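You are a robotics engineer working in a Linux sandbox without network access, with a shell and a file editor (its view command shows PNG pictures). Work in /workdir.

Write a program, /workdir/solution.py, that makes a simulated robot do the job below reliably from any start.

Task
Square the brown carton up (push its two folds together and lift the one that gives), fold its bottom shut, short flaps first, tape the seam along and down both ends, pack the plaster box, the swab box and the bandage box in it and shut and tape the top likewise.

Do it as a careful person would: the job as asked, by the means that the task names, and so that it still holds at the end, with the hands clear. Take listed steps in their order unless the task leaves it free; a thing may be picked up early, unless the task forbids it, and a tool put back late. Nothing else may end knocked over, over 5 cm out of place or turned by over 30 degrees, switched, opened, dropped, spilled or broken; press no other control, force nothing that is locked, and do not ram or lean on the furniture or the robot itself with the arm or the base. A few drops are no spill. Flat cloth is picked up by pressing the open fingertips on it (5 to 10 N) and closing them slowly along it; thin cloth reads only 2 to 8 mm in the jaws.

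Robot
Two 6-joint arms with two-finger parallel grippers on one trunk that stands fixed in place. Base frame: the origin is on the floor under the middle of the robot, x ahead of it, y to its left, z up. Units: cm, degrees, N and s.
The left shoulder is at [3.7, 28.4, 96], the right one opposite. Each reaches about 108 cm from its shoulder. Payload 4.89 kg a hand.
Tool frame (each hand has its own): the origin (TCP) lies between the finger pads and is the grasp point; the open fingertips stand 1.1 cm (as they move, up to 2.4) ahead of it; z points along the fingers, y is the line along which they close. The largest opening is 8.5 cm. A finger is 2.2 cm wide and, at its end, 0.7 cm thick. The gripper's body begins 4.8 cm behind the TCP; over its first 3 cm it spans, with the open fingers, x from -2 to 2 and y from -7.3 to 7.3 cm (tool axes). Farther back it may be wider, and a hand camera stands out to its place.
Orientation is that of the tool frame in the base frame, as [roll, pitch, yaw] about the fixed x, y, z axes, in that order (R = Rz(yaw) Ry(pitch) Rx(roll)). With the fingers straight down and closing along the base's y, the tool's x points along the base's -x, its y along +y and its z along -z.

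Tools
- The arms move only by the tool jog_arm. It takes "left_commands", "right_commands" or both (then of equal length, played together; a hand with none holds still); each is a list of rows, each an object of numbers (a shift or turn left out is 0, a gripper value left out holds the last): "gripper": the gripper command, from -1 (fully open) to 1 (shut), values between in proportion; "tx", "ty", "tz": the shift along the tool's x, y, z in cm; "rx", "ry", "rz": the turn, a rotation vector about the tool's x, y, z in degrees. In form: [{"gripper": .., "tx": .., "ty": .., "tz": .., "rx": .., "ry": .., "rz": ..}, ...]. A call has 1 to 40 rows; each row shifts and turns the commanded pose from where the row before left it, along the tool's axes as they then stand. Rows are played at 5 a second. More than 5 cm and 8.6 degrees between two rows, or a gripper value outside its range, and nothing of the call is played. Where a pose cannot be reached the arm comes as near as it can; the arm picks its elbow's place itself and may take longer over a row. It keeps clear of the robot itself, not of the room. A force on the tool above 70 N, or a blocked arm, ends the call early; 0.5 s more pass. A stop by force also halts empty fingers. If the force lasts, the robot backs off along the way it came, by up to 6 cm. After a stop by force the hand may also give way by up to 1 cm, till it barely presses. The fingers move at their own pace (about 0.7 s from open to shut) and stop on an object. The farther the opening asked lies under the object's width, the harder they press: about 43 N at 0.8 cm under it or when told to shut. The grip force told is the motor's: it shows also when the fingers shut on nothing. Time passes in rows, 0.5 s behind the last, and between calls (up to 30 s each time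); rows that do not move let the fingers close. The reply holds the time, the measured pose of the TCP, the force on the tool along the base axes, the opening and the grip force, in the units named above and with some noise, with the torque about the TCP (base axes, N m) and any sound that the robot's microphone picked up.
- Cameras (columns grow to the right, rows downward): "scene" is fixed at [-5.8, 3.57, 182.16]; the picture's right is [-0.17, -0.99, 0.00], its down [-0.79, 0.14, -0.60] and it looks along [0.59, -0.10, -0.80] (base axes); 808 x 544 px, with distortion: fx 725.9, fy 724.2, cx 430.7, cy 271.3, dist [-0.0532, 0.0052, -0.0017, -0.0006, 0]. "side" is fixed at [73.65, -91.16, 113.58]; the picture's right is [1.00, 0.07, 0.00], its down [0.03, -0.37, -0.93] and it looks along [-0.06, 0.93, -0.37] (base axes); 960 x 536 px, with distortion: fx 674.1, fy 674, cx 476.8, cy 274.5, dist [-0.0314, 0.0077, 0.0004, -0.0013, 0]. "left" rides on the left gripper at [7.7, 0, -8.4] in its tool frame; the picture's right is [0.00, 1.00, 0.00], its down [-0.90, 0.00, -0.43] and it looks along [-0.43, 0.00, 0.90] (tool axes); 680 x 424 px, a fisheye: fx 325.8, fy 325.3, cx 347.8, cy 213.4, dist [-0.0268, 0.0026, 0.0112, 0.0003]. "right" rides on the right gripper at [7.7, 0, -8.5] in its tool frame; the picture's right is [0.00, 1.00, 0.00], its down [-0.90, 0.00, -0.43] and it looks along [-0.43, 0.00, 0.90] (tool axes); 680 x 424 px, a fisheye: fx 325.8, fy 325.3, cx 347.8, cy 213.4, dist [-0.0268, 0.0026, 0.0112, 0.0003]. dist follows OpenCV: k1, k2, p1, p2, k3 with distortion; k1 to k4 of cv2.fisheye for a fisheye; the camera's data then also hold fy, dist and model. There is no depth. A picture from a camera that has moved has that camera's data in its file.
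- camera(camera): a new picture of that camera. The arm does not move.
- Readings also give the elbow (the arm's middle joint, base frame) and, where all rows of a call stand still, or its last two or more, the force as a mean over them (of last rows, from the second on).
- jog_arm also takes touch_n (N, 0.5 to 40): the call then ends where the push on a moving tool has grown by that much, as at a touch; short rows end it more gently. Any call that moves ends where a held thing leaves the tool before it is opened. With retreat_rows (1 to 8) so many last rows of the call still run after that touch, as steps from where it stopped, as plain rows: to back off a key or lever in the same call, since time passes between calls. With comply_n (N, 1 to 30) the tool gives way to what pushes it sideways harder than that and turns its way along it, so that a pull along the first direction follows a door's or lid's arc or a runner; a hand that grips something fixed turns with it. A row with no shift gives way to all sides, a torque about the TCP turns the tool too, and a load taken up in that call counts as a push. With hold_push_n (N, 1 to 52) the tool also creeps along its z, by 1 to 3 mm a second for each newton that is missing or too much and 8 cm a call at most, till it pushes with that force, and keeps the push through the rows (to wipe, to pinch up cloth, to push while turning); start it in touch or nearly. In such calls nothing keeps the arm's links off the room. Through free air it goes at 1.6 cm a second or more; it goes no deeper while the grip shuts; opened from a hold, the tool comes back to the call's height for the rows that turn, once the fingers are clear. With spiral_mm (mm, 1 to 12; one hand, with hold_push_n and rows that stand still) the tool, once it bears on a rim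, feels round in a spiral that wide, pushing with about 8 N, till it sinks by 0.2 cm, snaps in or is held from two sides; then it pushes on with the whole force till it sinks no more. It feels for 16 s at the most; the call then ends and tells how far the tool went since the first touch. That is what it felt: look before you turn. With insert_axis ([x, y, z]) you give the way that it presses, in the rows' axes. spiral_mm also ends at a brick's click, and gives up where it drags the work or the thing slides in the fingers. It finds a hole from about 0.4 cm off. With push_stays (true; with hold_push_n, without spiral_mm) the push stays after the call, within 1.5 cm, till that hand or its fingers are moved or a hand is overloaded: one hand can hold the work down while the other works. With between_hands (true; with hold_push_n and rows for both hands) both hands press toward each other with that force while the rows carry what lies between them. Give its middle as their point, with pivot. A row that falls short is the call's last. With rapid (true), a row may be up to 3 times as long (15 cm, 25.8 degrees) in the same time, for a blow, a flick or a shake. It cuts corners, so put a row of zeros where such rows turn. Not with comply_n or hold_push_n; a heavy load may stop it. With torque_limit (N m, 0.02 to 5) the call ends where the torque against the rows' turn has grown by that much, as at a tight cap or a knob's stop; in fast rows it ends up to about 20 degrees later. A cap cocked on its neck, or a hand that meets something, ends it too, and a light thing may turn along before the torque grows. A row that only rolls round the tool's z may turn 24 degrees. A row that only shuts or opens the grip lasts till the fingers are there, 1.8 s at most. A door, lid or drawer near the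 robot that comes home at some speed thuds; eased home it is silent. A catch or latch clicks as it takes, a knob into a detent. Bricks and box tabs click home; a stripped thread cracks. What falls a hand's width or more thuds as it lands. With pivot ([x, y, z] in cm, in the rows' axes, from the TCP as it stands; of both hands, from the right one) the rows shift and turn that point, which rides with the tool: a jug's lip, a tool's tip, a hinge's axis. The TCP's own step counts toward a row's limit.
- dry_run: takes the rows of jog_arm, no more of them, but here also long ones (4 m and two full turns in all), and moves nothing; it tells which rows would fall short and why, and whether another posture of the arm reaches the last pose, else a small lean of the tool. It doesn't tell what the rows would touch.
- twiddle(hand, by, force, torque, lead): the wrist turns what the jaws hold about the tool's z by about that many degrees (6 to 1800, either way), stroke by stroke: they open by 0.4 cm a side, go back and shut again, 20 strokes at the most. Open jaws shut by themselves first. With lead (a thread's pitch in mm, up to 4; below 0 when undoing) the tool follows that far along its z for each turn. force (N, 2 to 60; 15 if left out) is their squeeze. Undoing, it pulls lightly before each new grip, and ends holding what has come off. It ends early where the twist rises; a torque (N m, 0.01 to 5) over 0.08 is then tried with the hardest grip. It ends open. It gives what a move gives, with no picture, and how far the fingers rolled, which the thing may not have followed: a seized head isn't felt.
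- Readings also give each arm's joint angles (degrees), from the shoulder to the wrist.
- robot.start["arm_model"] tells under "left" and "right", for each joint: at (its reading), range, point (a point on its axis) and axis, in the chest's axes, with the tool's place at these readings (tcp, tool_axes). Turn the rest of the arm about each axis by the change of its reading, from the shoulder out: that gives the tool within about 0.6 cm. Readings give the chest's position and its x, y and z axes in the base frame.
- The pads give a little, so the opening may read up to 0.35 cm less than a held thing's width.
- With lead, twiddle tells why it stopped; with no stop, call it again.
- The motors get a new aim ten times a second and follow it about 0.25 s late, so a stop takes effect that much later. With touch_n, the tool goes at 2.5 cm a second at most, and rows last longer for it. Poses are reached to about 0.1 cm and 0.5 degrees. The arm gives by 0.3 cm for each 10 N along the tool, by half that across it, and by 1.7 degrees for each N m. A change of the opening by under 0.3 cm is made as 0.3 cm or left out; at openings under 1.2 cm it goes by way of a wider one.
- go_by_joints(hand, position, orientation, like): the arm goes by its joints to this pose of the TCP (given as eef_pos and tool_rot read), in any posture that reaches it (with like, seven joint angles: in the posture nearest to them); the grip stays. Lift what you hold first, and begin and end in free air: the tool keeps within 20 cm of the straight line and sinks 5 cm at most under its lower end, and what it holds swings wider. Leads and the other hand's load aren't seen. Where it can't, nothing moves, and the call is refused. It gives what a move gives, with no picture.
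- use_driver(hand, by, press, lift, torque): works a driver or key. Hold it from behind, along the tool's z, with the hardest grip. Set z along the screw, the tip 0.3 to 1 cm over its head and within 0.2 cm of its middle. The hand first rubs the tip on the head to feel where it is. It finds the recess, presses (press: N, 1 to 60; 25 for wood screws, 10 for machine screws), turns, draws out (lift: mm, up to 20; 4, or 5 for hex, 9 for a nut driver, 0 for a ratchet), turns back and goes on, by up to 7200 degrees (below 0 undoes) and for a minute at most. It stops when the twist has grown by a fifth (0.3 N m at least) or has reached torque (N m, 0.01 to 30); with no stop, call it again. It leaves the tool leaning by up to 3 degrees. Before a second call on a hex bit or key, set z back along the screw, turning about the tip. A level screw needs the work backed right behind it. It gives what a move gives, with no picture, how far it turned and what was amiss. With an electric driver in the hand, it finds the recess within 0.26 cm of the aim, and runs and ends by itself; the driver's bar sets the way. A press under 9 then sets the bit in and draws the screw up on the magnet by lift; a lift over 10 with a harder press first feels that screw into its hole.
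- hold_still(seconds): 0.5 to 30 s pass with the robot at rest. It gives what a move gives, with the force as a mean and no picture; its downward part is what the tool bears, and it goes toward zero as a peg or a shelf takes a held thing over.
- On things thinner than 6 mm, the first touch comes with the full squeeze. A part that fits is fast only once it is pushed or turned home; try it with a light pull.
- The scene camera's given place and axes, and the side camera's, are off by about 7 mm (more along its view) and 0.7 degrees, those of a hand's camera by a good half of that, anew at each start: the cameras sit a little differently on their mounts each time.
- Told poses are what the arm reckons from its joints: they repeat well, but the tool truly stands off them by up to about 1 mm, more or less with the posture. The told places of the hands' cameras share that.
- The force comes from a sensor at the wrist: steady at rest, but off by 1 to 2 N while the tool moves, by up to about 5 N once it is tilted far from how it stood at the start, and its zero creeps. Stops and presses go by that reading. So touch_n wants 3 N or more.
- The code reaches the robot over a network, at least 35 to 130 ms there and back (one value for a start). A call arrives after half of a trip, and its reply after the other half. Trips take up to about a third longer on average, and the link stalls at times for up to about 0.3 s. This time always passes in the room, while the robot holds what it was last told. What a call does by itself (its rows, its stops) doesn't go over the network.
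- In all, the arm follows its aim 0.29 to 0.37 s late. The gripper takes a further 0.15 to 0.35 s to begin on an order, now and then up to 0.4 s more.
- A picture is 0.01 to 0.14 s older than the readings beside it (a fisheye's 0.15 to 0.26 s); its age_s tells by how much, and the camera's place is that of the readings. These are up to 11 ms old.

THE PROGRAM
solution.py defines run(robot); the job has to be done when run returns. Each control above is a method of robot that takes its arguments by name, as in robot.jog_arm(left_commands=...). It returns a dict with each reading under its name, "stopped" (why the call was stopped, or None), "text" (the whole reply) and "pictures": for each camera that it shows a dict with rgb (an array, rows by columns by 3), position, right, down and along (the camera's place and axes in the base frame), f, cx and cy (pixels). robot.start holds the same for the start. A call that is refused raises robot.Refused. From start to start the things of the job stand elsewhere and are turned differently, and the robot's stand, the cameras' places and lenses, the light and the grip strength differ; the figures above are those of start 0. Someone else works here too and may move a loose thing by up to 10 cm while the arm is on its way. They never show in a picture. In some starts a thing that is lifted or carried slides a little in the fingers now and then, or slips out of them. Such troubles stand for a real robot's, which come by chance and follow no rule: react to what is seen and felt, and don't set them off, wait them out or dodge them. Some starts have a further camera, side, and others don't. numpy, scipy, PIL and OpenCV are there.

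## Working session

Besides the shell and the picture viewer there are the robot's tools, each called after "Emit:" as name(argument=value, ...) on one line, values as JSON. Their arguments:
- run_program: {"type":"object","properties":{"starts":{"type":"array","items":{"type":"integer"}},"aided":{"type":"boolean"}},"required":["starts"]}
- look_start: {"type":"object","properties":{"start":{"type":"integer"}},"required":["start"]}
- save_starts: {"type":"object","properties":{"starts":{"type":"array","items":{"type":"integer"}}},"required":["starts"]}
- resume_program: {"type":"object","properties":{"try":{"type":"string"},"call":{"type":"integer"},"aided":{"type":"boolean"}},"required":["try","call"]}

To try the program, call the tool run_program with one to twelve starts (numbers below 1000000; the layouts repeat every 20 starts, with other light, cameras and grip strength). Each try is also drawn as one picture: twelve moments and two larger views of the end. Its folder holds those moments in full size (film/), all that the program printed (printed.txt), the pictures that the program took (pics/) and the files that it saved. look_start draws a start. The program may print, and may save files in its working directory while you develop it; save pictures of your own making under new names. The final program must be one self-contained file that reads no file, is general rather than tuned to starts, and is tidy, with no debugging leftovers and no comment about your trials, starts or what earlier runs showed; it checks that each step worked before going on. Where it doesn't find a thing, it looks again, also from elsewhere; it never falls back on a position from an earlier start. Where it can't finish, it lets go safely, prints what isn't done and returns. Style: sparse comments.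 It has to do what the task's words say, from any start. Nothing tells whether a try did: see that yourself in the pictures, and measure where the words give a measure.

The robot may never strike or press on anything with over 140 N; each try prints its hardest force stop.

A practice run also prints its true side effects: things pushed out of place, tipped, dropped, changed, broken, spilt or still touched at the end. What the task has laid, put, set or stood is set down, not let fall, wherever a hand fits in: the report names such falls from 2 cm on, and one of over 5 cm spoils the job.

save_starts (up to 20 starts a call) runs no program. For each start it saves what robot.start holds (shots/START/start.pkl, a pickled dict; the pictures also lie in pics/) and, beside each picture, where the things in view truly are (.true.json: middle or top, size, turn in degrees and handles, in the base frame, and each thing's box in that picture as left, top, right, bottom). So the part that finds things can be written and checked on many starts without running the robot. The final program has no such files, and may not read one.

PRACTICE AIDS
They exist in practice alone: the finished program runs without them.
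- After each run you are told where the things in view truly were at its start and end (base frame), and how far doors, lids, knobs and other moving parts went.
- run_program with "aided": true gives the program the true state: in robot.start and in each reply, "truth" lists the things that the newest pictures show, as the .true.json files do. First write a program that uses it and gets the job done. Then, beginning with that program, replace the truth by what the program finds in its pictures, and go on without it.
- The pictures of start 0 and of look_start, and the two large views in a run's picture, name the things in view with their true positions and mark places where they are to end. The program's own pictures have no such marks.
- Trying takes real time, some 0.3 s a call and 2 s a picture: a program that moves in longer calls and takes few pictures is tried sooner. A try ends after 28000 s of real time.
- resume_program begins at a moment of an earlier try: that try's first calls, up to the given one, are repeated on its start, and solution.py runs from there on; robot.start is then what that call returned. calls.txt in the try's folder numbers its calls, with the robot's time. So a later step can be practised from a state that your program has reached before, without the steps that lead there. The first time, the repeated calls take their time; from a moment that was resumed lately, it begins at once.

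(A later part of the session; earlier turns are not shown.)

```bash
cd /workdir && sed -n 1,480p src/steps.py
```

```text
# ---------------------------------------------------------------- the job

GUN, GUN_WEIGHT = 'tape gun', 4.5
GUN_PARTS = (((12.6, 2.2, 4.3), (-8.8, -1.7)), ((10.6, 10.6, 5.8), (3.35, 0.95)), ((8, 5, 5.8), (11.5, -4)))
GRASP = HANDLE @ tool((sin(41), 0, -cos(41)), -X, -4.7 * X)
GUN_BALLS = np.array([(14.2, -5, 4.4, 1.6), (14.2, -5, 1.4, 1.6), (10.2, -2, 2.9, 3), (3.4, 1, 2.9, 5.4),
                      (-4.8, -1.7, 2.9, 2.2), (-8.8, -1.7, 2.9, 2.2), (-13.3, -1.7, 2.9, 2.2)])
GUN_BALLS[:, :3] = apply(inv(GRASP), GUN_BALLS[:, :3])
SLOTS = {'plaster box': 5, 'swab box': -5, 'bandage box': 4.5}


def up(by, T):
    return shift(0, 0, by) @ T


def on_flap(outward, angle, radius, clear=0.0, inner=False):
    """A point on a flap that is folded in by this angle, and its normal, seen from the middle of the opening."""
    hinge = LONG / 2 * outward - BOARD * Z if outward[0] else SHORT / 2 * outward
    along, face = cos(angle) * Z - sin(angle) * outward, sin(angle) * Z + cos(angle) * outward
    if inner:
        return hinge + radius * along - clear * face, -face
    return hinge + radius * along + (BOARD + clear) * face, face


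def alike(A, B, period=360, within=1.2):
    return norm((A - B)[:2, 3]) < within and abs(wrap(yaw_of(A) - yaw_of(B), period)) < 5 * within


class Job:
    def __init__(self, robot):
        self.arms = Arms(robot)
        self.fixed = BODY
        self.loose, self.parts, self.places, self.homes = {}, {}, {}, {}
        self.offset, self.cast = {}, {}
        self.held, self.merits, self.picks = {}, [], {}

    # ------------------------------------------------------------ the room

    def furnish(self, L):
        """The table, the wall, its shelf and rail, and the leaflet, from the middle of the leaflet's foot."""
        self.table = L
        self.fixed = [*BODY, block(L @ shift(0, -5, -36), (160, 50, 72)), block(L @ shift(0, 30, 50), (300, 20, 300)),
                      block(L @ shift(0, 10, 90), (150, 25, 43)), block(L @ shift(20, 16, 31), (100, 8, 3)),
                      block(L @ LEAFLET @ shift(0, 2, 15), (43, 4, 31))]

    def enter(self, name, T, *parts):
        self.places[name], self.parts[name] = T, parts or self.parts[name]
        self.loose[name] = [block(T @ shift(*middle, size[2] / 2), size) for size, middle in self.parts[name]]

    def stand(self, stance, T):
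        """Notes how and where the carton stands; T lies on the table under the middle of its walls."""
        size, middle, height = STANCES[stance]
        self.stance, self.middle, self.mouth = stance, up(height, T), up(height + DEEP / 2, T)
        self.enter('carton', T, (size, middle))

    def level(self, T):
        return up(self.table[2, 3] - T[2, 3], T)

    def on_table(self, point):
        u, v, _ = apply(inv(self.table), point)
        return abs(u) < 65 and -35 < v < 18

    def blocks(self, *but):
        return self.fixed + [b for name, parts in self.loose.items() if name not in but for b in parts]

    # ------------------------------------------------------------ moving

    def plan(self, what, paths, but=('carton',), more=(), still=None, load=None, least=-0.2):
        """Picks for each hand the best of the paths that its function gives; a hand without one stays where it is."""
        options = {}
        for hand, (path, *choices) in paths.items():
            options[hand] = [(sum(c.index(v) for c, v in zip(choices, how)) / 100, path(*how), how)
                             for how in itertools.product(*choices)]
        n = len(options[hand][0][1])
        for hand in set(HANDS) - set(options):
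            options[hand] = [(0, [self.arms.pose(hand) if still is None else still] * n, None)]
        merit, self.picks = choose(options, self.blocks(*but) + list(more), load or self.arms.load, keep=20)
        note('plan', what, round(merit, 2), self.picks)
        self.merits.append(merit)
        if merit < least:
            raise NoWay('no way for the arms to ' + what)
        return {h: paths[h][0](*self.picks[h]) for h in paths}

    def travel(self, goals, **how):
        self.arms.travel(goals, self.blocks(), **how)

    def follow(self, paths, first, last=None, **how):
        self.arms.go({h: p[first:last] for h, p in paths.items()}, **how)

    def lift(self, by, *hands):
        """Raises the hands as far as the furniture lets them, drawing them in where they would pass their reach."""
        paths = {}
        for hand in hands:
            self.arms.settle(hand)
            T = self.arms.aim[hand]
            for draw in (0, 3, 6, 9):
                poses = [shift(by * t * Z + draw * t * t * inward(hand, T)) @ T for t in np.linspace(0, 1, 6)]
                posture = Posture(hand, poses)
                if posture.slack[-1] > 0.2:
                    break
            room = posture.room(self.fixed)
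            poses = poses[:np.flatnonzero(room >= min(room[0], 2))[-1] + 1]
            paths[hand] = poses[-1:] if draw == 0 else poses
        return self.arms.move(paths, step=1.5)

    def attempt(self, step, *arguments):
        """Tries a step, and takes the hands off the work if it fails."""
        try:
            step(*arguments)
            return True
        except Failed:
            probe('TROUBLE ' + str(sys.exc_info()[1]), cams=['scene'])
            self.lift(10, *HANDS)
            return False

    def pick_up(self, hand, name, load=()):
        """Notes that a hand holds a thing, and where that came from."""
        self.homes.setdefault(name, self.places[name])
        self.held[hand] = name, inv(self.places[name]) @ self.arms.aim[hand], self.arms.gap(hand)
        self.arms.load[hand] = load
        del self.loose[name]

    def holds(self, hand):
        return hand in self.held and abs(self.arms.gap(hand) - self.held[hand][2]) < 0.6

    def let_go(self, hand, by):
        self.arms.release(self.held.pop(hand)[2] + by if hand in self.held else 8.5, hand)

    def carry(self, hand, goal):
        """Takes a held thing through free air, and tells whether it is still in the fingers."""
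        try:
            self.travel({hand: goal})
        except Failed as trouble:
            if 'left the tool' not in str(trouble):
                raise
            probe('DROPPED', cams=['scene'])
        if not self.holds(hand):
            self.places[self.held[hand][0]] = self.level(shift(self.arms.aim[hand][:3, 3]))
        return self.holds(hand)

    def put_back(self, hand):
        """Sets a held thing down where it was taken, and tells whether it got there."""
        arms, (name, grasp, _) = self.arms, self.held[hand]
        T = self.homes[name] @ grasp
        if self.holds(hand) and self.carry(hand, up(5, T)):
            arms.move({hand: up(1.2, T)}, step=2, rest=1) or arms.move({hand: up(-0.4, T)}, step=0.2, touch_n=5)
        there = self.holds(hand)
        probe(f'{name} down')
        self.let_go(hand, 3.3)
        if there:
            self.enter(name, self.homes[name])
        arms.settle(hand)
        clear = up(0.5, arms.aim[hand] @ shift(0, 0, -1.5))
        arms.move({hand: [clear, up(7.5, clear)]})
        return there

    def choose_place(self):
        """The spot near the table's front edge where the arms get best at the carton in all the steps to come."""
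        rated, F, start = [], self.places['carton'], self.stance
        for yaw, u in itertools.product((0, -10, 10, 48), (-5, -8, -2, -11)):
            depth = (LONG * abs(sin(yaw)) + SHORT * cos(yaw)) / 2 + 1.7
            self.place, self.merits = self.table @ flat(u, depth - self.edge, 0, yaw), []
            try:
                for stance in ('standing', 'lying', 'open'):
                    self.turning(stance)
                    self.stand(stance, self.place)
                    if stance != 'lying':
                        self.bracing(self.back_flap(self.front_flap(self.short_flaps()['left'][-1], stance == 'open')[-1])[-1])
                for name, slot in SLOTS.items():
                    self.packing(name, slot, self.places[name], BOXES[name], self.place @ shift(35, -10, 35) @ spin(X, 180))
                rated.append((min(self.merits) - len(rated) / 100, self.place))
            except NoWay:
                rated.append((len(self.merits) / 100 - 1, self.place))
            self.stand(start, F)
            if rated[-1][0] > 0.45:
                break
        self.place = max(rated, key=lambda r: r[0])[1]
        note('PLACE', round(max(r[0] for r in rated), 2), (inv(self.table) @ self.place)[:2, 3].round(1), round(yaw_of(inv(self.table) @ self.place)))

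    # ------------------------------------------------------------ looking

    def view(self, camera, reply=None):
        """A camera's picture, with the robot's own parts left out."""
        arms = self.arms
        reply = reply or arms.robot.camera(camera=camera)
        arms.last.update(reply)
        picture = reply['pictures'][camera]
        if camera in HANDS and self.offset.get(camera, (0, 0))[1] < 0.5 and arms.gap(camera) > 8:
            found = camera_offset(picture, arms.pose(camera), arms.gap(camera))
            self.offset[camera] = max(found, self.offset.get(camera, found), key=lambda f: f[1])
        view = View(picture, self.offset[camera][0] if camera in self.offset else (0, 0, 0))
        view.tone[..., 1:] -= self.cast.get(camera, 0)
        for hand in HANDS:
            y, z = arms.gap(hand) / 2, tip(arms.gap(hand))
            fingers = [(0, s * (y + a), z - b, r) for s in (-1, 1)
                       for a, b, r in ((0.4, 0.8, 1.4), (0.6, 2.3, 1.5), (0.9, 4, 1.9), (1.2, 6, 2.5))]
            posture = Posture(hand, [arms.pose(hand)], (fingers,))
            view.hide(posture.centres[0], posture.radii)
        record(camera, reply, view)
        return view

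    def look(self, targets, distance=42, slants=(35, 25, 45, 15), attempt=0):
        """Takes the hands' cameras to where they see their targets, and gives their views."""
        def pose(hand, slant, toward, side):
            ray = self.table[:3, :3] @ leaning(SIGN[hand] * slant, -toward)
            side = (self.table @ spin(Z, SIGN[hand] * side))[:3, :3] @ -Y
            return [tool(ray, side, targets[hand] - (distance + 3 * attempt) * ray) @ spin(Y, 14) @ shift(-7.7, 0, 8.45)]

        towards = ((15, 25, 5, 35), (35, 30, 40, 20), (0, 5, -5, 15))[attempt % 3]
        paths = self.plan('look', {h: (partial(pose, h), slants, towards, (0, 45, -45, 90, -90)) for h in targets}, but=(), least=-1)
        try:
            self.travel({h: p[0] for h, p in paths.items()}, gap=8.5)
        except Failed:
            probe('TROUBLE looking ' + str(sys.exc_info()[1]))
            self.arms.grip(8.5, *targets)
        return [self.view(h) for h in targets]

    def survey(self):
        """Finds the table by its leaflet, and the things on it."""
        arms = self.arms
        views = [self.view(camera, arms.robot.start) for camera in arms.robot.start['pictures']]
        for attempt in range(3):
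            L, score = find_leaflet(views, TABLE)
            report('leaflet', L, score)
            if score > 0.35:
                break
            arms.go({h: shift(-6, -8 * SIGN[h], 6) @ arms.aim[h] for h in HANDS}, rest=1)
            views = [self.view(camera) for camera in arms.robot.start['pictures']]
        else:
            raise Failed('cannot make out the table')
        self.furnish(L)
        targets = {h: apply(L, (SIGN[h] * 30, -16, 0)) for h in HANDS}
        views = self.look(targets, 45, (5, 15, -5))
        for hand, view in zip(HANDS, views):
            self.cast[hand] = np.median(view.tone[~view.hidden], axis=0)[1:] - np.float32(TABLE_TINT)
            view.tone[..., 1:] -= self.cast[hand]
        self.furnish(settle_leaflet(views, L, 3)[0])
        self.edge = find_edge(views, self.table)
        report('leaflet', self.table, self.edge)
        missing = [GUN, *BOXES]
        self.places = {name: self.level(shift(targets['right' if name == GUN else 'left'])) for name in missing}
        for attempt in (1, 2, 3):
            missing = [name for name in missing if not self.spot(name, views)]
            if missing and attempt < 3:
                views = self.look(targets, 45, (5, 15, -5), attempt)
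        self.stand('flat', self.table @ shift(-6, -15, 0))
        self.see('flat')

    def spot(self, name, views):
        """Finds the gun or a small box on the table; gives its pose and its size, or nothing."""
        if name == GUN:
            (T, score), size = find_gun(views, self.table[2, 3], self.on_table), None
        else:
            T, size, score = find_box(views, name, self.table[2, 3], self.on_table)
        report(name, T, score)
        if score > 0.55:
            self.enter(name, T, *(GUN_PARTS if name == GUN else [(size, (0, 0))]))
            return T, size

    def see(self, *stances, hands=HANDS, slants=(35, 25, 45, 15)):
        """Finds the carton in one of these stances."""
        for attempt in range(3):
            views = self.look({h: up(3, self.middle)[:3, 3] for h in hands}, 42, slants, attempt)
            views += [self.view(h) for h in HANDS if h not in hands]
            if self.recognise(views, *stances, wide=attempt > 0):
                return views
        raise Failed('cannot make out the carton')

    def recognise(self, views, *stances, wide=False):
        found = [(*find_carton(views, stance, self.level(self.middle), wide), stance) for stance in stances]
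        T, angle, score, stance = max(found, key=lambda f: f[2])
        report('carton', T, [(f[3], round(float(f[2]), 2)) for f in found], stance, angle)
        if score < (0.37 if alike(T, self.middle, 360, 2) else 0.42) or not self.on_table(T[:3, 3]):
            return False
        self.stand(stance, T)
        self.angle = angle
        return True

    def reach(self, name, hand, paths):
        """Takes a hand over a thing, and makes sure that it is still there; gives the hand's path and the thing's size."""
        before = None
        for attempt in range(5):
            places = {hand: up(3, self.places[name])[:3, 3]}
            found = self.spot(name, self.look(places, 32, (10, 0, 20, -10), 0 if before else attempt))
            if not found:
                continue
            poses = paths(*found)
            self.travel({hand: poses[0]})
            if before and alike(before[0], found[0], 180):
                return poses, found[1]
            before, again = found, self.spot(name, [self.view(hand)])
            if again and alike(again[0], found[0], 180):
                return poses, found[1]
        raise Failed('cannot find the ' + name)

    # ------------------------------------------------------------ squaring

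    def square(self):
        for attempt in range(8):
            if self.stance == 'tube' and abs(self.angle - 90) < 9:
                return
            goal = self.roomier() if self.angle < 70 and attempt < 6 else None
            self.attempt(self.raise_walls if goal is None else partial(self.slide, goal))
            self.see('tube', 'flat')
        raise Failed('the carton does not stay square')

    def squaring(self, F, start=0, towards=(0, 8, 15), heights=(0, 0), least=-0.2):
        """The hands' paths: the right pushes one fold up against the left, which then takes over on top."""
        sag = 1.2 * cos(start) ** 2 * (start > 0)
        arc = [(start, -1.5 - 0.5 * (start > 0), sag), (start, 0, sag)] + [step for step in (
            (0, 0.8, 0), (8, 0.8, 0), (15, 0.7, 0), (25, 0.4, 0), (35, 0.2, 0), (47, 0.2, 0), (60, 0.2, 0), (70, 0.1, 0),
            (80, 0, 0.05), (88, 0, 0.3)) if step[0] >= start + 5 * (start > 0)]

        def on_top(angle, slide=0.0, clear=-0.3):
            at = np.array([SHORT * cos(angle) + slide - 1, 0, 2 * BOARD + SHORT * sin(angle) + clear + heights[0]])
            return F @ press(leaning(-25), -X, fingertips(5), at, Z)

        def left():
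            poses = []
            for angle, squeeze, _ in arc:
                lean = np.interp(angle, (50, 86), (8, 24))
                at = (-11 + min(squeeze, 0) - np.interp(angle, (50, 86), (0, 0.25)), 0,
                      max(BOARD, 2.2 * sin(lean) + 0.05) + heights[0])
                poses.append(F @ tool(leaning(-lean), -X, at, (-1.1, 0, tip(5))))
            return [up(6, poses[0]), *poses, shift(-F[:3, 0]) @ poses[-1], on_top(88, -15, 2), on_top(88, 0, 2), on_top(88),
                    *map(on_top, (88, 95, 102, 110, 118, 126, 133)), *[on_top(a, 0, 0) for a in (125, 115, 105)],
                    on_top(95, 0, 0.6), on_top(90, 0, 4)]

        def right(side, toward):
            poses = []
            for angle, squeeze, sink in arc:
                lean, angle = np.interp(angle, (60, 88), (18, 4)), max(angle, 2)
                at = (11 - squeeze + SHORT * cos(angle), 0, BOARD + SHORT * sin(angle) - sink + heights[1])
                corner = (-1.1 * side, 0.7 * side * np.sign(toward), tip(0))
                poses.append(F @ shift(at) @ spin(X, toward) @ tool(leaning(lean), side * X, (0, 0, 0), corner))
            return [up(6, poses[0]), *poses, *[poses[-1]] * 4, *[shift(F[:3, :3] @ (3, 0, 3)) @ poses[-1]] * 12]

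        return self.plan('square the carton', {'left': (left,), 'right': (right, (-1, 1), towards)},
                         load={'left': (knuckles(5),), 'right': (knuckles(0),)}, least=least)

    def roomier(self):
        """The nearest spot where both hands get well at the carton's folds, unless it lies at one."""
        F, best = self.places['carton'], (-1, None)
        others = [b for name, parts in self.loose.items() if name != 'carton' for b in parts] + self.fixed[-1:]
        for u, v in sorted(itertools.product((0, -3, 3, -6, 6, -10, 10), (0, -3, 3, -6, -10, 7, -14)), key=norm):
            goal = shift(self.table[:3, :3] @ (u, v, 0)) @ F
            points = apply(goal, list(itertools.product(range(-10, 26, 5), (-11, -5, 0, 5, 11), (1,))))
            front = apply(inv(self.table) @ goal, [(-11, 0, 0), (26, 0, 0)])[:, 1].min() + self.edge
            if (u or v) and (clearance(points[None], 2.5, others)[0] < 0 or front < 7):
                continue
            self.squaring(goal, least=-np.inf)
            merit = self.merits[-1] + 0.2 * (u == v == 0)
            if merit > best[0] + 0.05:
                best = merit, goal if u or v else None
            if merit > 0.45:
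                break
        note('ROOM', None if best[1] is None else (inv(F) @ best[1])[:2, 3].round(1), round(best[0], 2))
        return best[1]

    def slide(self, goal):
        """Presses the carton flat, and draws it along under the right's fingertips."""
        def path(side, lean, toward):
            grasps = [press(leaning(lean, -toward), side * X, fingertips(5), (SHORT * (cos(a) - 0.5), 0, SHORT * sin(a) + 1.4), Z)
                      for a in np.linspace(self.angle, 0, 5)]
            return [up(6, F @ grasps[0]), *(F @ grasps), goal @ grasps[-1]]

        arms, F = self.arms, self.places['carton']
        over, *down, start, end = self.plan('slide the carton', {'right': (path, (-1, 1), (10, 20, 35), (0, 15, 30))})['right']
        self.travel({'right': over}, gap=5)
        push = 9 + float(arms.force('right')[2])
        arms.go({'right': [*down, start]}, step=1)
        arms.go({'right': [start] * 5 + [end]}, step=0.8, rest=2, hold_push_n=max(push, 5), insert_axis=(-start[2, :3]).tolist())
        probe('slid')
        self.lift(6 + SHORT * sin(self.angle), 'right')
        self.stand('tube' if self.angle else 'flat', goal)

    def raise_walls(self):
        """Pushes the carton's folds together, lifts the right one and creases the corners well past square."""
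        arms, F, start = self.arms, self.places['carton'], min(self.angle, 80)
        paths = self.squaring(F, start)
        self.travel({h: p[0] for h, p in paths.items()}, gap={'left': 5, 'right': 0})
        if self.stance == 'flat':
            left, right = (self.feel_table(h, paths[h][1]) for h in HANDS)
            if abs(left - right) > 0.45:
                raise Failed('a finger has come down on the carton')
            self.furnish(up((left + right) / 2 - self.table[2, 3], self.table))
            F = self.level(F)
            paths = self.squaring(F, 0, self.picks['right'][1:], ((left - right) / 2, (right - left) / 2))
        self.follow(paths, 1, 2, step=1.5, rest=2)
        free = {h: arms.force(h) for h in HANDS}
        self.follow(paths, 2, 3, step=0.5)
        self.follow(paths, 3, 4, step=0.3, rest=2)
        probe('pushed')
        if self.stance == 'flat' and (arms.force('right') - free['right']) @ F[:3, 0] < 2:
            raise Failed('the fingers do not meet the folds')
        self.follow(paths, 4, -16, step=1, rest=2)
        for _ in range(4):
            probe('raised')
            if (arms.force('right') - free['right'])[2] > 6:
                break
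            arms.go({'right': up(-0.12, arms.aim['right'])}, rest=2)
        for poses in (paths['left'][-17], paths['left'][-16:-13]):
            arms.go({'left': poses}, step=2.5, rest=1)
            if (arms.force('right') - free['right'])[2] < 3:
                raise Failed('the fold has slipped off the finger')
        arms.go({'left': paths['left'][-13]}, step=0.6, rest=2)
        probe('on top')
        arms.go({'right': paths['right'][-1]}, step=1.5)
        arms.go({'left': paths['left'][-12:-5]}, step=0.7, rest=22)
        probe('peak')
        arms.go({'left': paths['left'][-5:]}, step=1.2)
        self.stand('tube', F)

    def feel_table(self, hand, T):
        """The table's height, from a touch just below the pose T."""
        arms = self.arms
        arms.go({hand: up(2, T)}, step=2, rest=1)
        if not arms.move({hand: up(-2.5, T)}, step=0.15, touch_n=4):
            raise Failed('cannot feel the table')
        height = apply(arms.pose(hand), fingertips(5 if hand == 'left' else 0))[:, 2].min()
        note('table', round(height, 2), 'seen', round(self.table[2, 3], 2), arms.force(hand))
        arms.go({hand: up(2, T)}, step=2)
        return height

    # ------------------------------------------------------------ turning

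    def turn(self, stance):
        """Brings the carton to the working place, tipping it away by a quarter turn if the stance is a new one."""
        before = self.stance
        for _ in range(4):
            if before == 'tube':
                self.square()
            self.attempt(self.quarter_turn, stance)
            self.see(stance, before)
            if self.stance == stance:
                return
        raise Failed('the carton does not turn over')

    def turning(self, stance):
        """The hands' paths: the left turns the carton by one end wall, about the right's fingertips on the other."""
        K, end = self.middle, up(STANCES[stance][2] + 0.1, self.place)
        top, by = max(K[2, 3], end[2, 3]) + 4, -90 * (stance != self.stance)
        states = [K] + [up(top - T[2, 3], T) @ spin(X, by * t)
                        for t in np.linspace(0, 1, 7) for T in [between(K, end, t)]] + [end @ spin(X, by)]

        def grasp(s, lean, start, roll, clear=0.0):
            along = -s * sin(lean) * X + cos(lean) * (sin(start) * Y - cos(start) * Z)
            side = cos(roll) * s * X + sin(roll) * unit(np.cross(along, X))
            return press(along, side, fingertips(5 if s < 0 else 0), s * (LONG / 2 + BOARD + clear) * X, s * X)

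        def path(s, frames, hold, start):
            off, on = (grasp(s, hold[0], start, hold[1], clear) for clear in (2.5, 0))
            return [up(4, frames[0] @ off), frames[0] @ off, *[T @ on for T in frames], frames[-1] @ off, up(4, frames[-1] @ off)]

        # Leans and rolls at which only the fingertips touch the wall.
        left = [(45, 0), (35, 0), (55, 0)]
        right = [(lean, s * roll) for lean, roll in ((38, 25), (45, 25), (26, 20), (32, 45), (38, 70), (39, 100), (32, 135))
                 for s in (1, -1)]
        level = [flat(*T[:3, 3], yaw_of(T)) for T in states]
        return states, self.plan('turn the carton over', {
            'left': (partial(path, -1, states), left, (55, 45, 65, 35)),
            'right': (partial(path, 1, level), right, (20, 35, 0, 50, -15, 65))},
            load={'left': ([(0, -2.9, 1, 0.3), (0, 2.9, 1, 0.3)],)})

    def quarter_turn(self, stance):
        arms, (states, paths) = self.arms, self.turning(stance)

        def push(T):
            return (arms.force('right') - arms.force('left') - free) @ T[:3, 0] / 2

        self.travel({h: p[0] for h, p in paths.items()}, gap={'left': 5, 'right': 0})
        self.follow(paths, 1, 2, step=2)
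        free, squeeze = arms.force('right') - arms.force('left'), 0
        self.follow(paths, 2, 3, step=1, rest=1)
        while push(states[0]) < 7:
            if squeeze > 1.3:
                arms.go({h: p[1] for h, p in paths.items()}, step=1.5)
                raise Failed('the carton is not between the hands')
```

```bash
cd /workdir && sed -n 481,940p src/steps.py
```

```text
            squeeze += np.clip((10 - push(states[0])) / 45, 0.08, 0.25)
            arms.go({h: shift(-SIGN[h] * squeeze * states[0][:3, 0]) @ p[2] for h, p in paths.items()}, rest=2)
        note('push', round(squeeze, 2), round(push(states[0]), 1))
        for h, p in paths.items():
            p[2:-2] = [shift(-SIGN[h] * squeeze * T[:3, 0]) @ pose for T, pose in zip(states, p[2:-2])]
        self.follow(paths, 3, -3, step=2, turn=5)
        self.follow(paths, -3, -2, step=1.2, rest=1)
        held = push(states[-1]) > 3
        probe(f'turned {push(states[-1]):.1f}')
        self.follow(paths, -2, step=1.5)
        self.stand(stance, self.place)
        if not held:
            raise Failed('the carton has slipped')

    # ------------------------------------------------------------ folding

    def short_flaps(self):
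        """The hands' paths; the left's open fingers end on both short flaps."""
        C = self.mouth

        def left(side, back):
            arc = (0, 5.8, 2), (0, 5.8), (15, 5.8), (30, 5.8), (45, 6), (55, 6.2), (62, 6.4), (76, 6.4), (103, 6.1)
            poses = [C @ press(leaning(0, back), side * Y, fingertips(8.5, [-side]), *np.add(on_flap(-X, *f), [3.2 * Y, 0 * Y]))
                     for f in arc]
            return [up(5, poses[0]), *poses, poses[-1]]

        def right(side, lean, front):
            arc = (0, 5.8, 2), (0, 5.8), (15, 5.8), (32, 5.6), (52, 5), (72, 4), (88, 3.2), (92, 3.2), (92, 3.2)
            poses = [C @ press(leaning(lean, -front), side * X, fingertips(0), *np.add(on_flap(X, *f), [3.2 * Y, 0 * Y]))
                     for f in arc]
            return [up(5, poses[0]), *poses, C @ shift(5, 0, 10) @ inv(C) @ poses[-1]]

        return self.plan('fold the short flaps', {'left': (left, (1, -1), (0, 10, 20)),
                                                  'right': (right, (1, -1), (35, 45, 25), (0, 15, 25))})

    def front_flap(self, left, wide=True):
        """The right hand's path, first on the flap's edge, so that the carton does not slide, then on its face."""
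        C = self.mouth
        arc = [(-55, 1.2), (-35, 1.2), (-18, 1.1), (-8, 0.7), (0, 0.5)] if wide else [(-20, -0.4), (2, 0.1)]
        arc += [(6, 0.4), (15, 0.4), (25, 0.4), (35, 0.3), (45, 0.2)]

        def path(side, lean, aside, first):
            def hand(angle):
                return leaning(aside, -np.interp(angle, (-55, 15), (lean + first, lean))), side * Y

            edge = [C @ press(*hand(angle), [(0, y, tip(0)) for y in (-0.7, 0.7)], on_flap(-Y, angle, FLAP - sink)[0] + X, Z)
                    for angle, sink in arc]
            face = [C @ press(*hand(f[0]), fingertips(0), *np.add(on_flap(-Y, *f), [u * X, 0 * X]))
                    for u, *f in ((1.5, 58, 5.8), (2.5, 70, 4.8), (3.5, 82, 4), (3.5, 90, 3.5, -1.0))]
            return [up(5 + 4 * wide, edge[0]), *edge, *face]

        return self.plan('fold the front flap', {'right': (path, (-1, 1), (35, 45), (10, 25, 0), (0, -12))}, still=left)['right']

    def back_flap(self, right):
        """The left hand's path; its open fingers end on both long flaps."""
        C, out = self.mouth, -20 * (self.stance == 'splayed')

        def path(side, lean):
            arc = ((out, 6.6, 2), (out, 6.6), (out / 2, 6.7), (10, 6.7), (25, 6.4), (40, 5.9), (55, 5.2), (70, 4.2), (82, 3.3),
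                   (90, 2.9, -0.9))
            poses = [C @ press(leaning(-lean), side * X, fingertips(8.5, [-side]),
                               *np.add(on_flap(Y, *f), [np.interp(f[0], (40, 82), (-2, -4.5)) * X, 0 * X])) for f in arc]
            return [up(5, poses[0]), *poses]

        return self.plan('fold the back flap', {'left': (path, (-1, 1), (35, 45, 25))}, still=right)['left']

    def fold_short(self):
        arms, paths = self.arms, self.short_flaps()
        self.travel({h: p[0] for h, p in paths.items()}, gap={'left': 8.5, 'right': 0})
        free = arms.force('left')
        self.follow(paths, 1, -1, step=1.2, rest=1)
        self.follow(paths, -1, step=2.5)
        probe(f'short flaps {(arms.force("left") - free)[2]:.1f}')
        if (arms.force('left') - free)[2] < 1.5:
            raise Failed('the short flaps are not under the fingers')

    def fold_long(self, stance, again):
        """Folds the long flaps, and leaves the left hand holding them down."""
        arms = self.arms
        path = self.front_flap(arms.pose('left'), again or self.stance == 'splayed')
        self.travel({'right': path[0]}, gap=0)
        free = arms.force('right')
        arms.go({'right': path[1:]}, step=1, rest=2)
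        _, back, down = (arms.force('right') - free) @ self.mouth[:3, :3]
        probe(f'front flap {back:.1f} {down:.1f}')
        if down < max(4, back):
            raise Failed('the front flap is not under the fingers')
        self.lift(np.clip(self.mouth[2, 3] + 10 - arms.aim['left'][2, 3], 0, 10), 'left')
        path = self.back_flap(arms.pose('right'))
        self.travel({'left': path[0]}, gap=8.5)
        self.stand(stance, self.places['carton'])
        arms.go({'left': path[1:]}, step=1, rest=1)
        arms.back_off(7, 'right')
        arms.bear('left', 20)
        height = apply(inv(self.mouth) @ arms.pose('left'), fingertips(8.5))[:, 2].min()
        probe(f'shut {height:.2f}')
        if not -0.6 < height < 1.2:
            raise Failed('the long flaps do not lie flat')

    def open_out(self):
        for _ in range(3):
            self.attempt(self.splay)
            self.see('splayed', 'open')
            if self.stance == 'splayed':
                return
        raise Failed('the flaps do not stay open')

    def splay(self):
        """Bends the long flaps outward, to make room for the hand."""
        C = self.mouth

        def path(s, side, lean, outward):
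            arc = [(0, 5.8, 2.5), (0, 5.8), (-15, 5.8), (-25, 5.8), (-35, 5.8), (-42, 5.8), (-25, 5.8, 0.5), (-10, 5.8, 1)]
            poses = [C @ press(leaning(s * lean, -s * outward), side * s * X, fingertips(0), *on_flap(-s * Y, *f, inner=True))
                     for f in arc]
            return [up(4, poses[0]), *poses, up(5, poses[-1])]

        ends = [block(C @ shift(s * 11.2, 0, 3.5), (0.4, 14.4, 7.5)) for s in (-1, 1)]
        paths = self.plan('open the flaps out', {
            h: (partial(path, SIGN[h]), (-1, 1), (30, 40, 20), (0, -10)) for h in HANDS}, more=ends)
        self.travel({h: p[0] for h, p in paths.items()}, gap=0)
        self.follow(paths, 1, 7, step=1.2, rest=4)
        self.follow(paths, 7, step=2)
        self.stand('splayed', self.places['carton'])

    # ------------------------------------------------------------ taping

    def seal(self, stance):
        """Shuts the flaps that stand up, short ones first, and tapes them."""
        for attempt in range(5):
            if not alike(self.places['carton'], self.place, 360, 4):
                self.turn(self.stance)
            if (self.stance == stance or self.attempt(self.fold_short)) and self.attempt(self.fold_long, stance, attempt > 0):
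                self.tape()
                if self.taped(stance):
                    return
            else:
                before = self.stance
                self.see(before, stance)
                self.stand(before, self.places['carton'])
        raise Failed('the flaps do not stay shut')

    def taped(self, stance):
        shows = np.nan
        for slants in ((48, 42, 35), (55, 40, 30)):
            shows = np.fmax(shows, tape_shows(self.see(stance, slants=slants), self.mouth))
            note('TAPE', np.round(shows, 2))
            if (shows > 0.12).all():
                break
        return not (shows <= 0.12).any()

    def tape(self):
        arms = self.arms
        for attempt in range(5):
            self.stand(self.stance, self.level(find_seam(self.see(self.stance, hands=['right']), self.mouth)))
            report('carton', self.places['carton'], 0, 'seam', 0)
            self.take_gun()
            if (self.bring_gun() or attempt > 1) and self.holds('right'):
                break
            self.put_back('right')
            arms.bear('left', 20)
        else:
            raise Failed('cannot hold the tape gun')
        if not self.attempt(self.lay_tape):
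            self.lift(np.clip(5 - self.roller()[2], 0, 10), 'right')
        u, _, z = self.roller()
        if u < 5:
            arms.move({'right': [self.gun(max(u, -10), z, -55), self.gun(10, z, -80)]})
        for _ in range(4):
            if self.put_back('right') or not self.attempt(self.take_gun):
                break
        if self.held:
            raise Failed('cannot put the tape gun down')
        self.lift(6, 'left')

    def gun(self, u, z, angle):
        """The right hand's pose with the gun's roller at this place in the plane of the seam."""
        grasp = self.held['right'][1] if 'right' in self.held else GRASP
        return self.mouth @ shift(u, 0, z) @ spin(X, 90) @ spin(Z, angle) @ inv(ROLLER) @ grasp

    def roller(self):
        return apply(inv(self.mouth), (self.arms.pose('right') @ inv(self.held['right'][1]) @ ROLLER)[:3, 3])

    def gun_grasp(self, G, _=None):
        def path(back):
            grasp = G @ GRASP
            return [up(9 - 0.75 * back, grasp @ shift(0, 0, -back)), up(0.5, grasp @ shift(0, 0, -1.5)), grasp]

        return self.plan('take the gun', {'right': (path, (8, 4, 1.5, 0))}, [GUN], least=0.1)['right']

    def trace_gun(self):
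        """Looks from several sides for the gun where it has fallen."""
        for attempt in range(3):
            target = up(4, self.level(self.places[GUN]))[:3, 3]
            views = [self.look({'right': target}, 32 + 6 * attempt, slants, k)[0]
                     for k, slants in enumerate(((0, 10, -10), (-20, -10, 0), (40, 30, 20)))]
            G, score = find_fallen_gun(views, self.table[2, 3], self.on_table)
            report('fallen', G, score)
            if score > 0.5:
                self.enter(GUN, G, *GUN_PARTS)
                if score > 0.8 or attempt and norm(G[:3, 3] - target) < 8:
                    return
        raise Failed('cannot find the tape gun')

    def shifting(self):
        """The right hand's path that brings the gun as near as it can to lying on its plate within easy reach."""
        G = self.places[GUN]
        home = self.homes.get(GUN, G)
        for by, yaw in itertools.product((0, 2.5, -2.5, 4, -4, 7, 10, 14), (yaw_of(home), yaw_of(self.table) + 90)):
            goal = self.level(flat(*home[:3, 3] + by * inward('right', home), yaw))
            try:
                self.gun_grasp(goal)
                if self.merits[-1] > 0.45:
                    break
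            except NoWay:
                pass
        self.homes[GUN] = goal
        corners = [(x + i * a / 2, y + j * b / 2, k * c) for (a, b, c), (x, y) in GUN_PARTS
                   for i, j, k in itertools.product((-1, 1), (-1, 1), (0, 1))]

        def path(turn, roll, along, lean, side):
            grasp = HANDLE @ spin(X, roll[0]) @ tool((sin(lean), 0, -cos(lean)), side * X, along * X)
            tilt = spin(Z, turn) @ shift(0, 0, 2.9) @ spin(X, roll[1]) @ shift(0, 0, -2.9)
            start, end = G @ grasp, goal @ up(-apply(tilt, corners)[:, 2].min(), tilt) @ grasp
            return [start @ shift(0, 0, -8), start, *swing('right', up(4, start), up(4, end), 5), end]

        # The side of the handle that the hand comes from, and the tilt from which the gun is left to settle.
        rolls = [roll for roll in ((0, 0), (90, -35), (-90, 35), (180, -105), (-180, 105)) if (G @ spin(X, roll[0]))[2, 2] > 0.35]
        body = [(T, half, slice(2)) for T, half, _ in self.loose[GUN][1:]]
        for least, turn in itertools.product((0.3, -0.1), sorted(range(-150, 181, 30), key=abs) if rolls else ()):
            try:
                choices = (partial(path, turn), rolls, (-7, -9.5, -12.5), (20, 0, 40, -20, 60, -40), (-1, 1))
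                return self.plan('shift the gun', {'right': choices}, [GUN], body, load={'right': (knuckles(6),)}, least=least)['right']
            except NoWay:
                pass
        raise NoWay('cannot get at the tape gun')

    def shift_gun(self):
        arms, (over, start, *_, end) = self.arms, self.shifting()
        self.travel({'right': over}, gap=6)
        arms.move({'right': start}, step=0.5, rest=1, touch_n=8)
        arms.take(0, 'right')
        self.lift(3, 'right')
        probe('gun lifted')
        if 1.7 < arms.gap('right') < 3.6:
            balls = GUN_BALLS.copy()
            balls[:, :3] = apply(inv(start) @ self.places[GUN] @ GRASP, balls[:, :3])
            self.pick_up('right', GUN, (balls,))
            if self.carry('right', up(3, end)):
                arms.move({'right': up(-4, end)}, step=0.4, touch_n=8)
                probe('gun shifted')
                self.enter(GUN, self.homes[GUN])
        self.let_go('right', 3.3)
        arms.settle('right')
        arms.move({'right': arms.aim['right'] @ shift(0, 0, -4)}, step=1)
        self.lift(6, 'right')

    def take_gun(self):
        arms = self.arms
        for _ in range(8):
            try:
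                path, _ = self.reach(GUN, 'right', self.gun_grasp)
            except Failed as trouble:
                if not isinstance(trouble, NoWay):
                    self.trace_gun()
                self.shift_gun()
                continue
            arms.grip(5.5, 'right')
            if not arms.move({'right': path[1:]}, step=0.5, rest=1, touch_n=8):
                arms.take(0, 'right')
                if 1.7 < arms.gap('right') < 2.7:
                    self.pick_up('right', GUN, (GUN_BALLS,))
                    self.lift(5, 'right')
                    probe('gun')
                    if self.holds('right'):
                        return
                self.let_go('right', 3.3)
            self.lift(8, 'right')
        raise Failed('cannot take the tape gun')

    def bring_gun(self):
        """Takes the gun to the right end of the seam, and tells whether it is seen to lie well in the fingers."""
        if not self.carry('right', self.gun(14.5, 3, -80)):
            return False
        view, hand = self.view('left'), self.arms.pose('right')
        G, score = find_held_gun(view, hand @ inv(GRASP))
        note('HELD', turn_of(inv(hand @ inv(GRASP)) @ G)[1].round(1), round(score, 2))
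        if score > 0.35:
            self.held['right'] = GUN, inv(G) @ hand, self.held['right'][2]
        probe('gun ready', cams=['left'])
        return score > 0.35

    def bracing(self, holding):
        """The left hand's path from the seam to the back flap, out of the way of the gun."""
        C, gun, lifted = self.mouth, self.gun, up(4.5, holding)

        def path(way, u, aside):
            T = C @ press(leaning(*way), spin(Z, aside)[:3, 1], fingertips(0), np.array([u, 5.6, BOARD - 0.3]), Z)
            return [lifted, *swing('left', lifted, up(4, T), 4), *[T] * 9]

        def run(cut):
            return [gun(14.5, -4.6, -80), *[gun(7, 1.6, -80)] * 4, *[gun(u, 1.6, -65 - u) for u in (4, 0, -4, -8, -11)],
                    gun(-13, 1, -39), gun(-12.5, -5.5, cut), gun(-16, -5.5, cut), gun(-16, 5, -55)]

        ways = [(-30, 35), (-30, 40), (-15, 40), (-15, 45), (0, 40), (0, 45), (-30, 30), (15, 40), (15, 30)]
        paths = self.plan('hold the carton from behind', {'left': (path, ways, (-5, -7, -2), (30, 15, 0)), 'right': (run, (-48, -39))},
                          but=['carton', *(BOXES if self.stance == 'open' else ())], load={'right': (GUN_BALLS,)})
        return paths['left'][:6], self.picks['right'][0]

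    def lay_tape(self):
        """Runs the gun up the right end, along the seam and down the left end, and pulls the tape off."""
        arms, C, gun, roller = self.arms, self.mouth, self.gun, self.roller

        def roll(goal, **how):
            """Rolls over the top with a steady push, and gives the roller's height."""
            axis = -between(arms.aim['right'], np.reshape(goal, (-1, 4, 4))[-1], 0.5)[2, :3]
            arms.go({'right': goal}, hold_push_n=11.5 + zero, insert_axis=axis.tolist(), **how)
            arms.settle('right')
            probe(f'rolled {roller()}')
            if not (-0.5 < roller()[2] < 3 and self.holds('right')):
                raise Failed('the roller is not on the seam')
            return roller()[2]

        def meet(side, z, angle):
            """Presses the roller on an end wall; gives where it touched, and where it has to be aimed."""
            free = arms.force('right')
            if not arms.move({'right': gun(side * 10, z, angle)}, step=0.3, touch_n=3):
                raise Failed('the roller does not meet the carton')
            touch, depth = roller()[0], 0
            for more in (1.25, 0.3, 0.3):
                depth += more
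                arms.go({'right': gun(touch - side * depth, z, angle)}, step=0.3, rest=2)
                push = side * (arms.force('right') - free) @ C[:3, 0]
                if push > 5.8:
                    break
            probe(f'wall {touch:.2f} {depth:.2f} {push:.1f}N {roller()}')
            return touch, touch - side * depth

        brace, cut = self.bracing(arms.pose('left'))
        arms.go({'right': gun(14.5, -4.6, -80)}, step=2, rest=2)
        zero = float(arms.force('right')[2]) + GUN_WEIGHT
        wall, aim = meet(1, -4.6, -80)
        arms.go({'right': [gun(aim, 3, -80), gun(wall - 2.2, 3, -80), gun(wall - 2.2, 2.3, -80)]}, step=0.8)
        top = roll(arms.aim['right'], rest=7, push_stays=True)
        top = roll(gun(wall - 5.5, top, -80), step=0.8, push_stays=True)
        arms.settle('left')
        arms.go({'left': brace[0]})
        arms.go({'left': brace[1:5]}, gap=0, rest=3)
        arms.go({'left': brace[5]}, step=1.2, rest=1)
        arms.bear('left', 20)
        probe('braced')
        arms.settle('right')
        top = roll([arms.aim['right']] * 2 + [gun(wall - 23.4, top, -55)], step=0.8)
        arms.go({'right': [gun(wall - 24, top + 0.3, -39), gun(wall - 26, top, -39), gun(wall - 26, top - 1.5, -39)]},
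                step=0.8, turn=5, rest=2)
        far, aim = meet(-1, top - 1.5, -39)
        arms.go({'right': gun(aim + 0.15, top - 7, -39)}, step=0.7, rest=1)
        probe(f'down {roller()}')
        arms.go({'right': [gun(far + 0.4, top - 7, cut), gun(far - 3.5, top - 7, cut), gun(far - 3.5, top + 4, -55)]}, step=2)
        probe('away')

    # ------------------------------------------------------------ packing

    def packing(self, name, slot, I, size, right=None):
        """The left hand's path from over a small box at I to a slot, lengthwise, with the camera inside the flaps."""
        C = self.mouth
        goal = C @ shift(slot, 0, BOARD - DEEP)
        bulk = np.array([(9.8, 0, -8.5), (9.8, 0, -12), (-5.6, 0, -8.5), (-5.6, 0, -12.5), (-3.8, 0, -16), (3.8, 0, -16)])

        def grasp(side, lean, offset):
            return press(leaning(lean), side * X, fingertips(size[1]), np.array([offset, 0, 1.2]), Z)

        def fits(how):
            points = apply(inv(C) @ goal @ grasp(*how), bulk)
            return np.abs(points[points[:, 2] < FLAP + 1, 0]).max(initial=0) < LONG / 2 - 0.9

        def path(how, flip):
            source, T = I @ spin(Z, flip) @ grasp(*how), goal @ grasp(*how)
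            over = up(DEEP + FLAP + 2.5, T)
            return [up(7, source), source, up(over[2, 3] - source[2, 3], source), over, up(9, T), T]

        s = -np.sign(slot)
        hows = list(filter(fits, itertools.product((s, -s), (0, -10, 10, -20, 20), (0, 1.2 * s, 2.4 * s))))
        carton = [block(self.places['carton'] @ shift(0, 0, z), size, slice(2))
                  for z, size in ((8.7, STANCES['open'][0]), (14, (22, 20.5, 7)))]
        return self.plan('pack the ' + name, {'left': (path, hows, (0, 180))}, [name, 'carton'], carton, right)['left']

    def pack(self, name):
        """Sets a small box into the carton, at one end or else at the other."""
        arms, slot = self.arms, SLOTS[name]
        for _ in range(5):
            poses, size = self.reach(name, 'left', partial(self.packing, name, slot))
            arms.grip(size[1] + 1.8, 'left')
            if not arms.move({'left': poses[1]}, step=0.5, rest=1, touch_n=8):
                arms.take(size[1] - 0.9, 'left')
                probe('gripped')
                if abs(arms.gap('left') - size[1]) < 0.55:
                    self.pick_up('left', name)
                    if not arms.move({'left': poses[2]}) and self.carry('left', poses[3]):
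                        arms.move({'left': up(-0.8, poses[5])}, step=0.4, touch_n=3.5)
                        height = (arms.pose('left') - poses[5])[2, 3]
                        probe(f'set {height:.2f}')
                        if self.holds('left') and height + size[2] > DEEP - 2 * BOARD:
                            slot = -slot
                            arms.move({'left': poses[3]})
                            self.put_back('left')
                            continue
                self.let_go('left', 1)
            self.lift(poses[3][2, 3] - arms.pose('left')[2, 3], 'left')
            self.travel({'left': poses[3]}, gap=8.5)
            views = [self.view(h) for h in HANDS]
            if not self.recognise(views, 'splayed'):
                views = self.see('splayed')
            if self.packed(name, views[0]):
                self.loose.pop(name, None)
                return
        raise Failed('cannot get the ' + name + ' into the carton')

    def packed(self, name, view):
        found = [(area, apply(inv(self.mouth), middle)) for area, middle, _ in patches(view, name, self.mouth[2, 3] - 5)]
        note('PACKED', *[f'{a:.0f} {m[:2]}' for a, m in found])
        return any(area > 8 and abs(u) < LONG / 2 and abs(v) < SHORT / 2 for area, (u, v, _) in found)

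    # ------------------------------------------------------------ the whole

    def steps(self):
        return [('square the carton', [self.survey, self.square]),
                ('shut and tape its bottom', [self.choose_place, partial(self.turn, 'standing'), partial(self.seal, 'capped')]),
                ('turn it over', [partial(self.turn, 'lying'), partial(self.turn, 'open'), self.open_out]),
                *[('pack the ' + name, [partial(self.pack, name)]) for name in BOXES],
                ('shut and tape its top', [partial(self.see, 'splayed'), partial(self.seal, 'shut')])]

    def give_up(self):
        """Sets down what is still held, and takes the hands clear."""
        for hand in list(self.held):
            self.attempt(self.put_back, hand)
            if hand in self.held and self.arms.move({hand: self.level(self.arms.aim[hand])}, step=0.5, touch_n=5):
                self.let_go(hand, 3.3)
        self.lift(8, *HANDS)


def run(robot):
    job = Job(robot)
    steps = job.steps()
    for k, (_, parts) in enumerate(steps):
        try:
            for part in parts:
                part()
        except (Failed, robot.Refused) as trouble:
            print(f'Stopped: {trouble}. Not done: ' + ', '.join(name for name, _ in steps[k:]) + '.')
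            return job.give_up()
    print('The carton is packed, and taped at both ends.')
```

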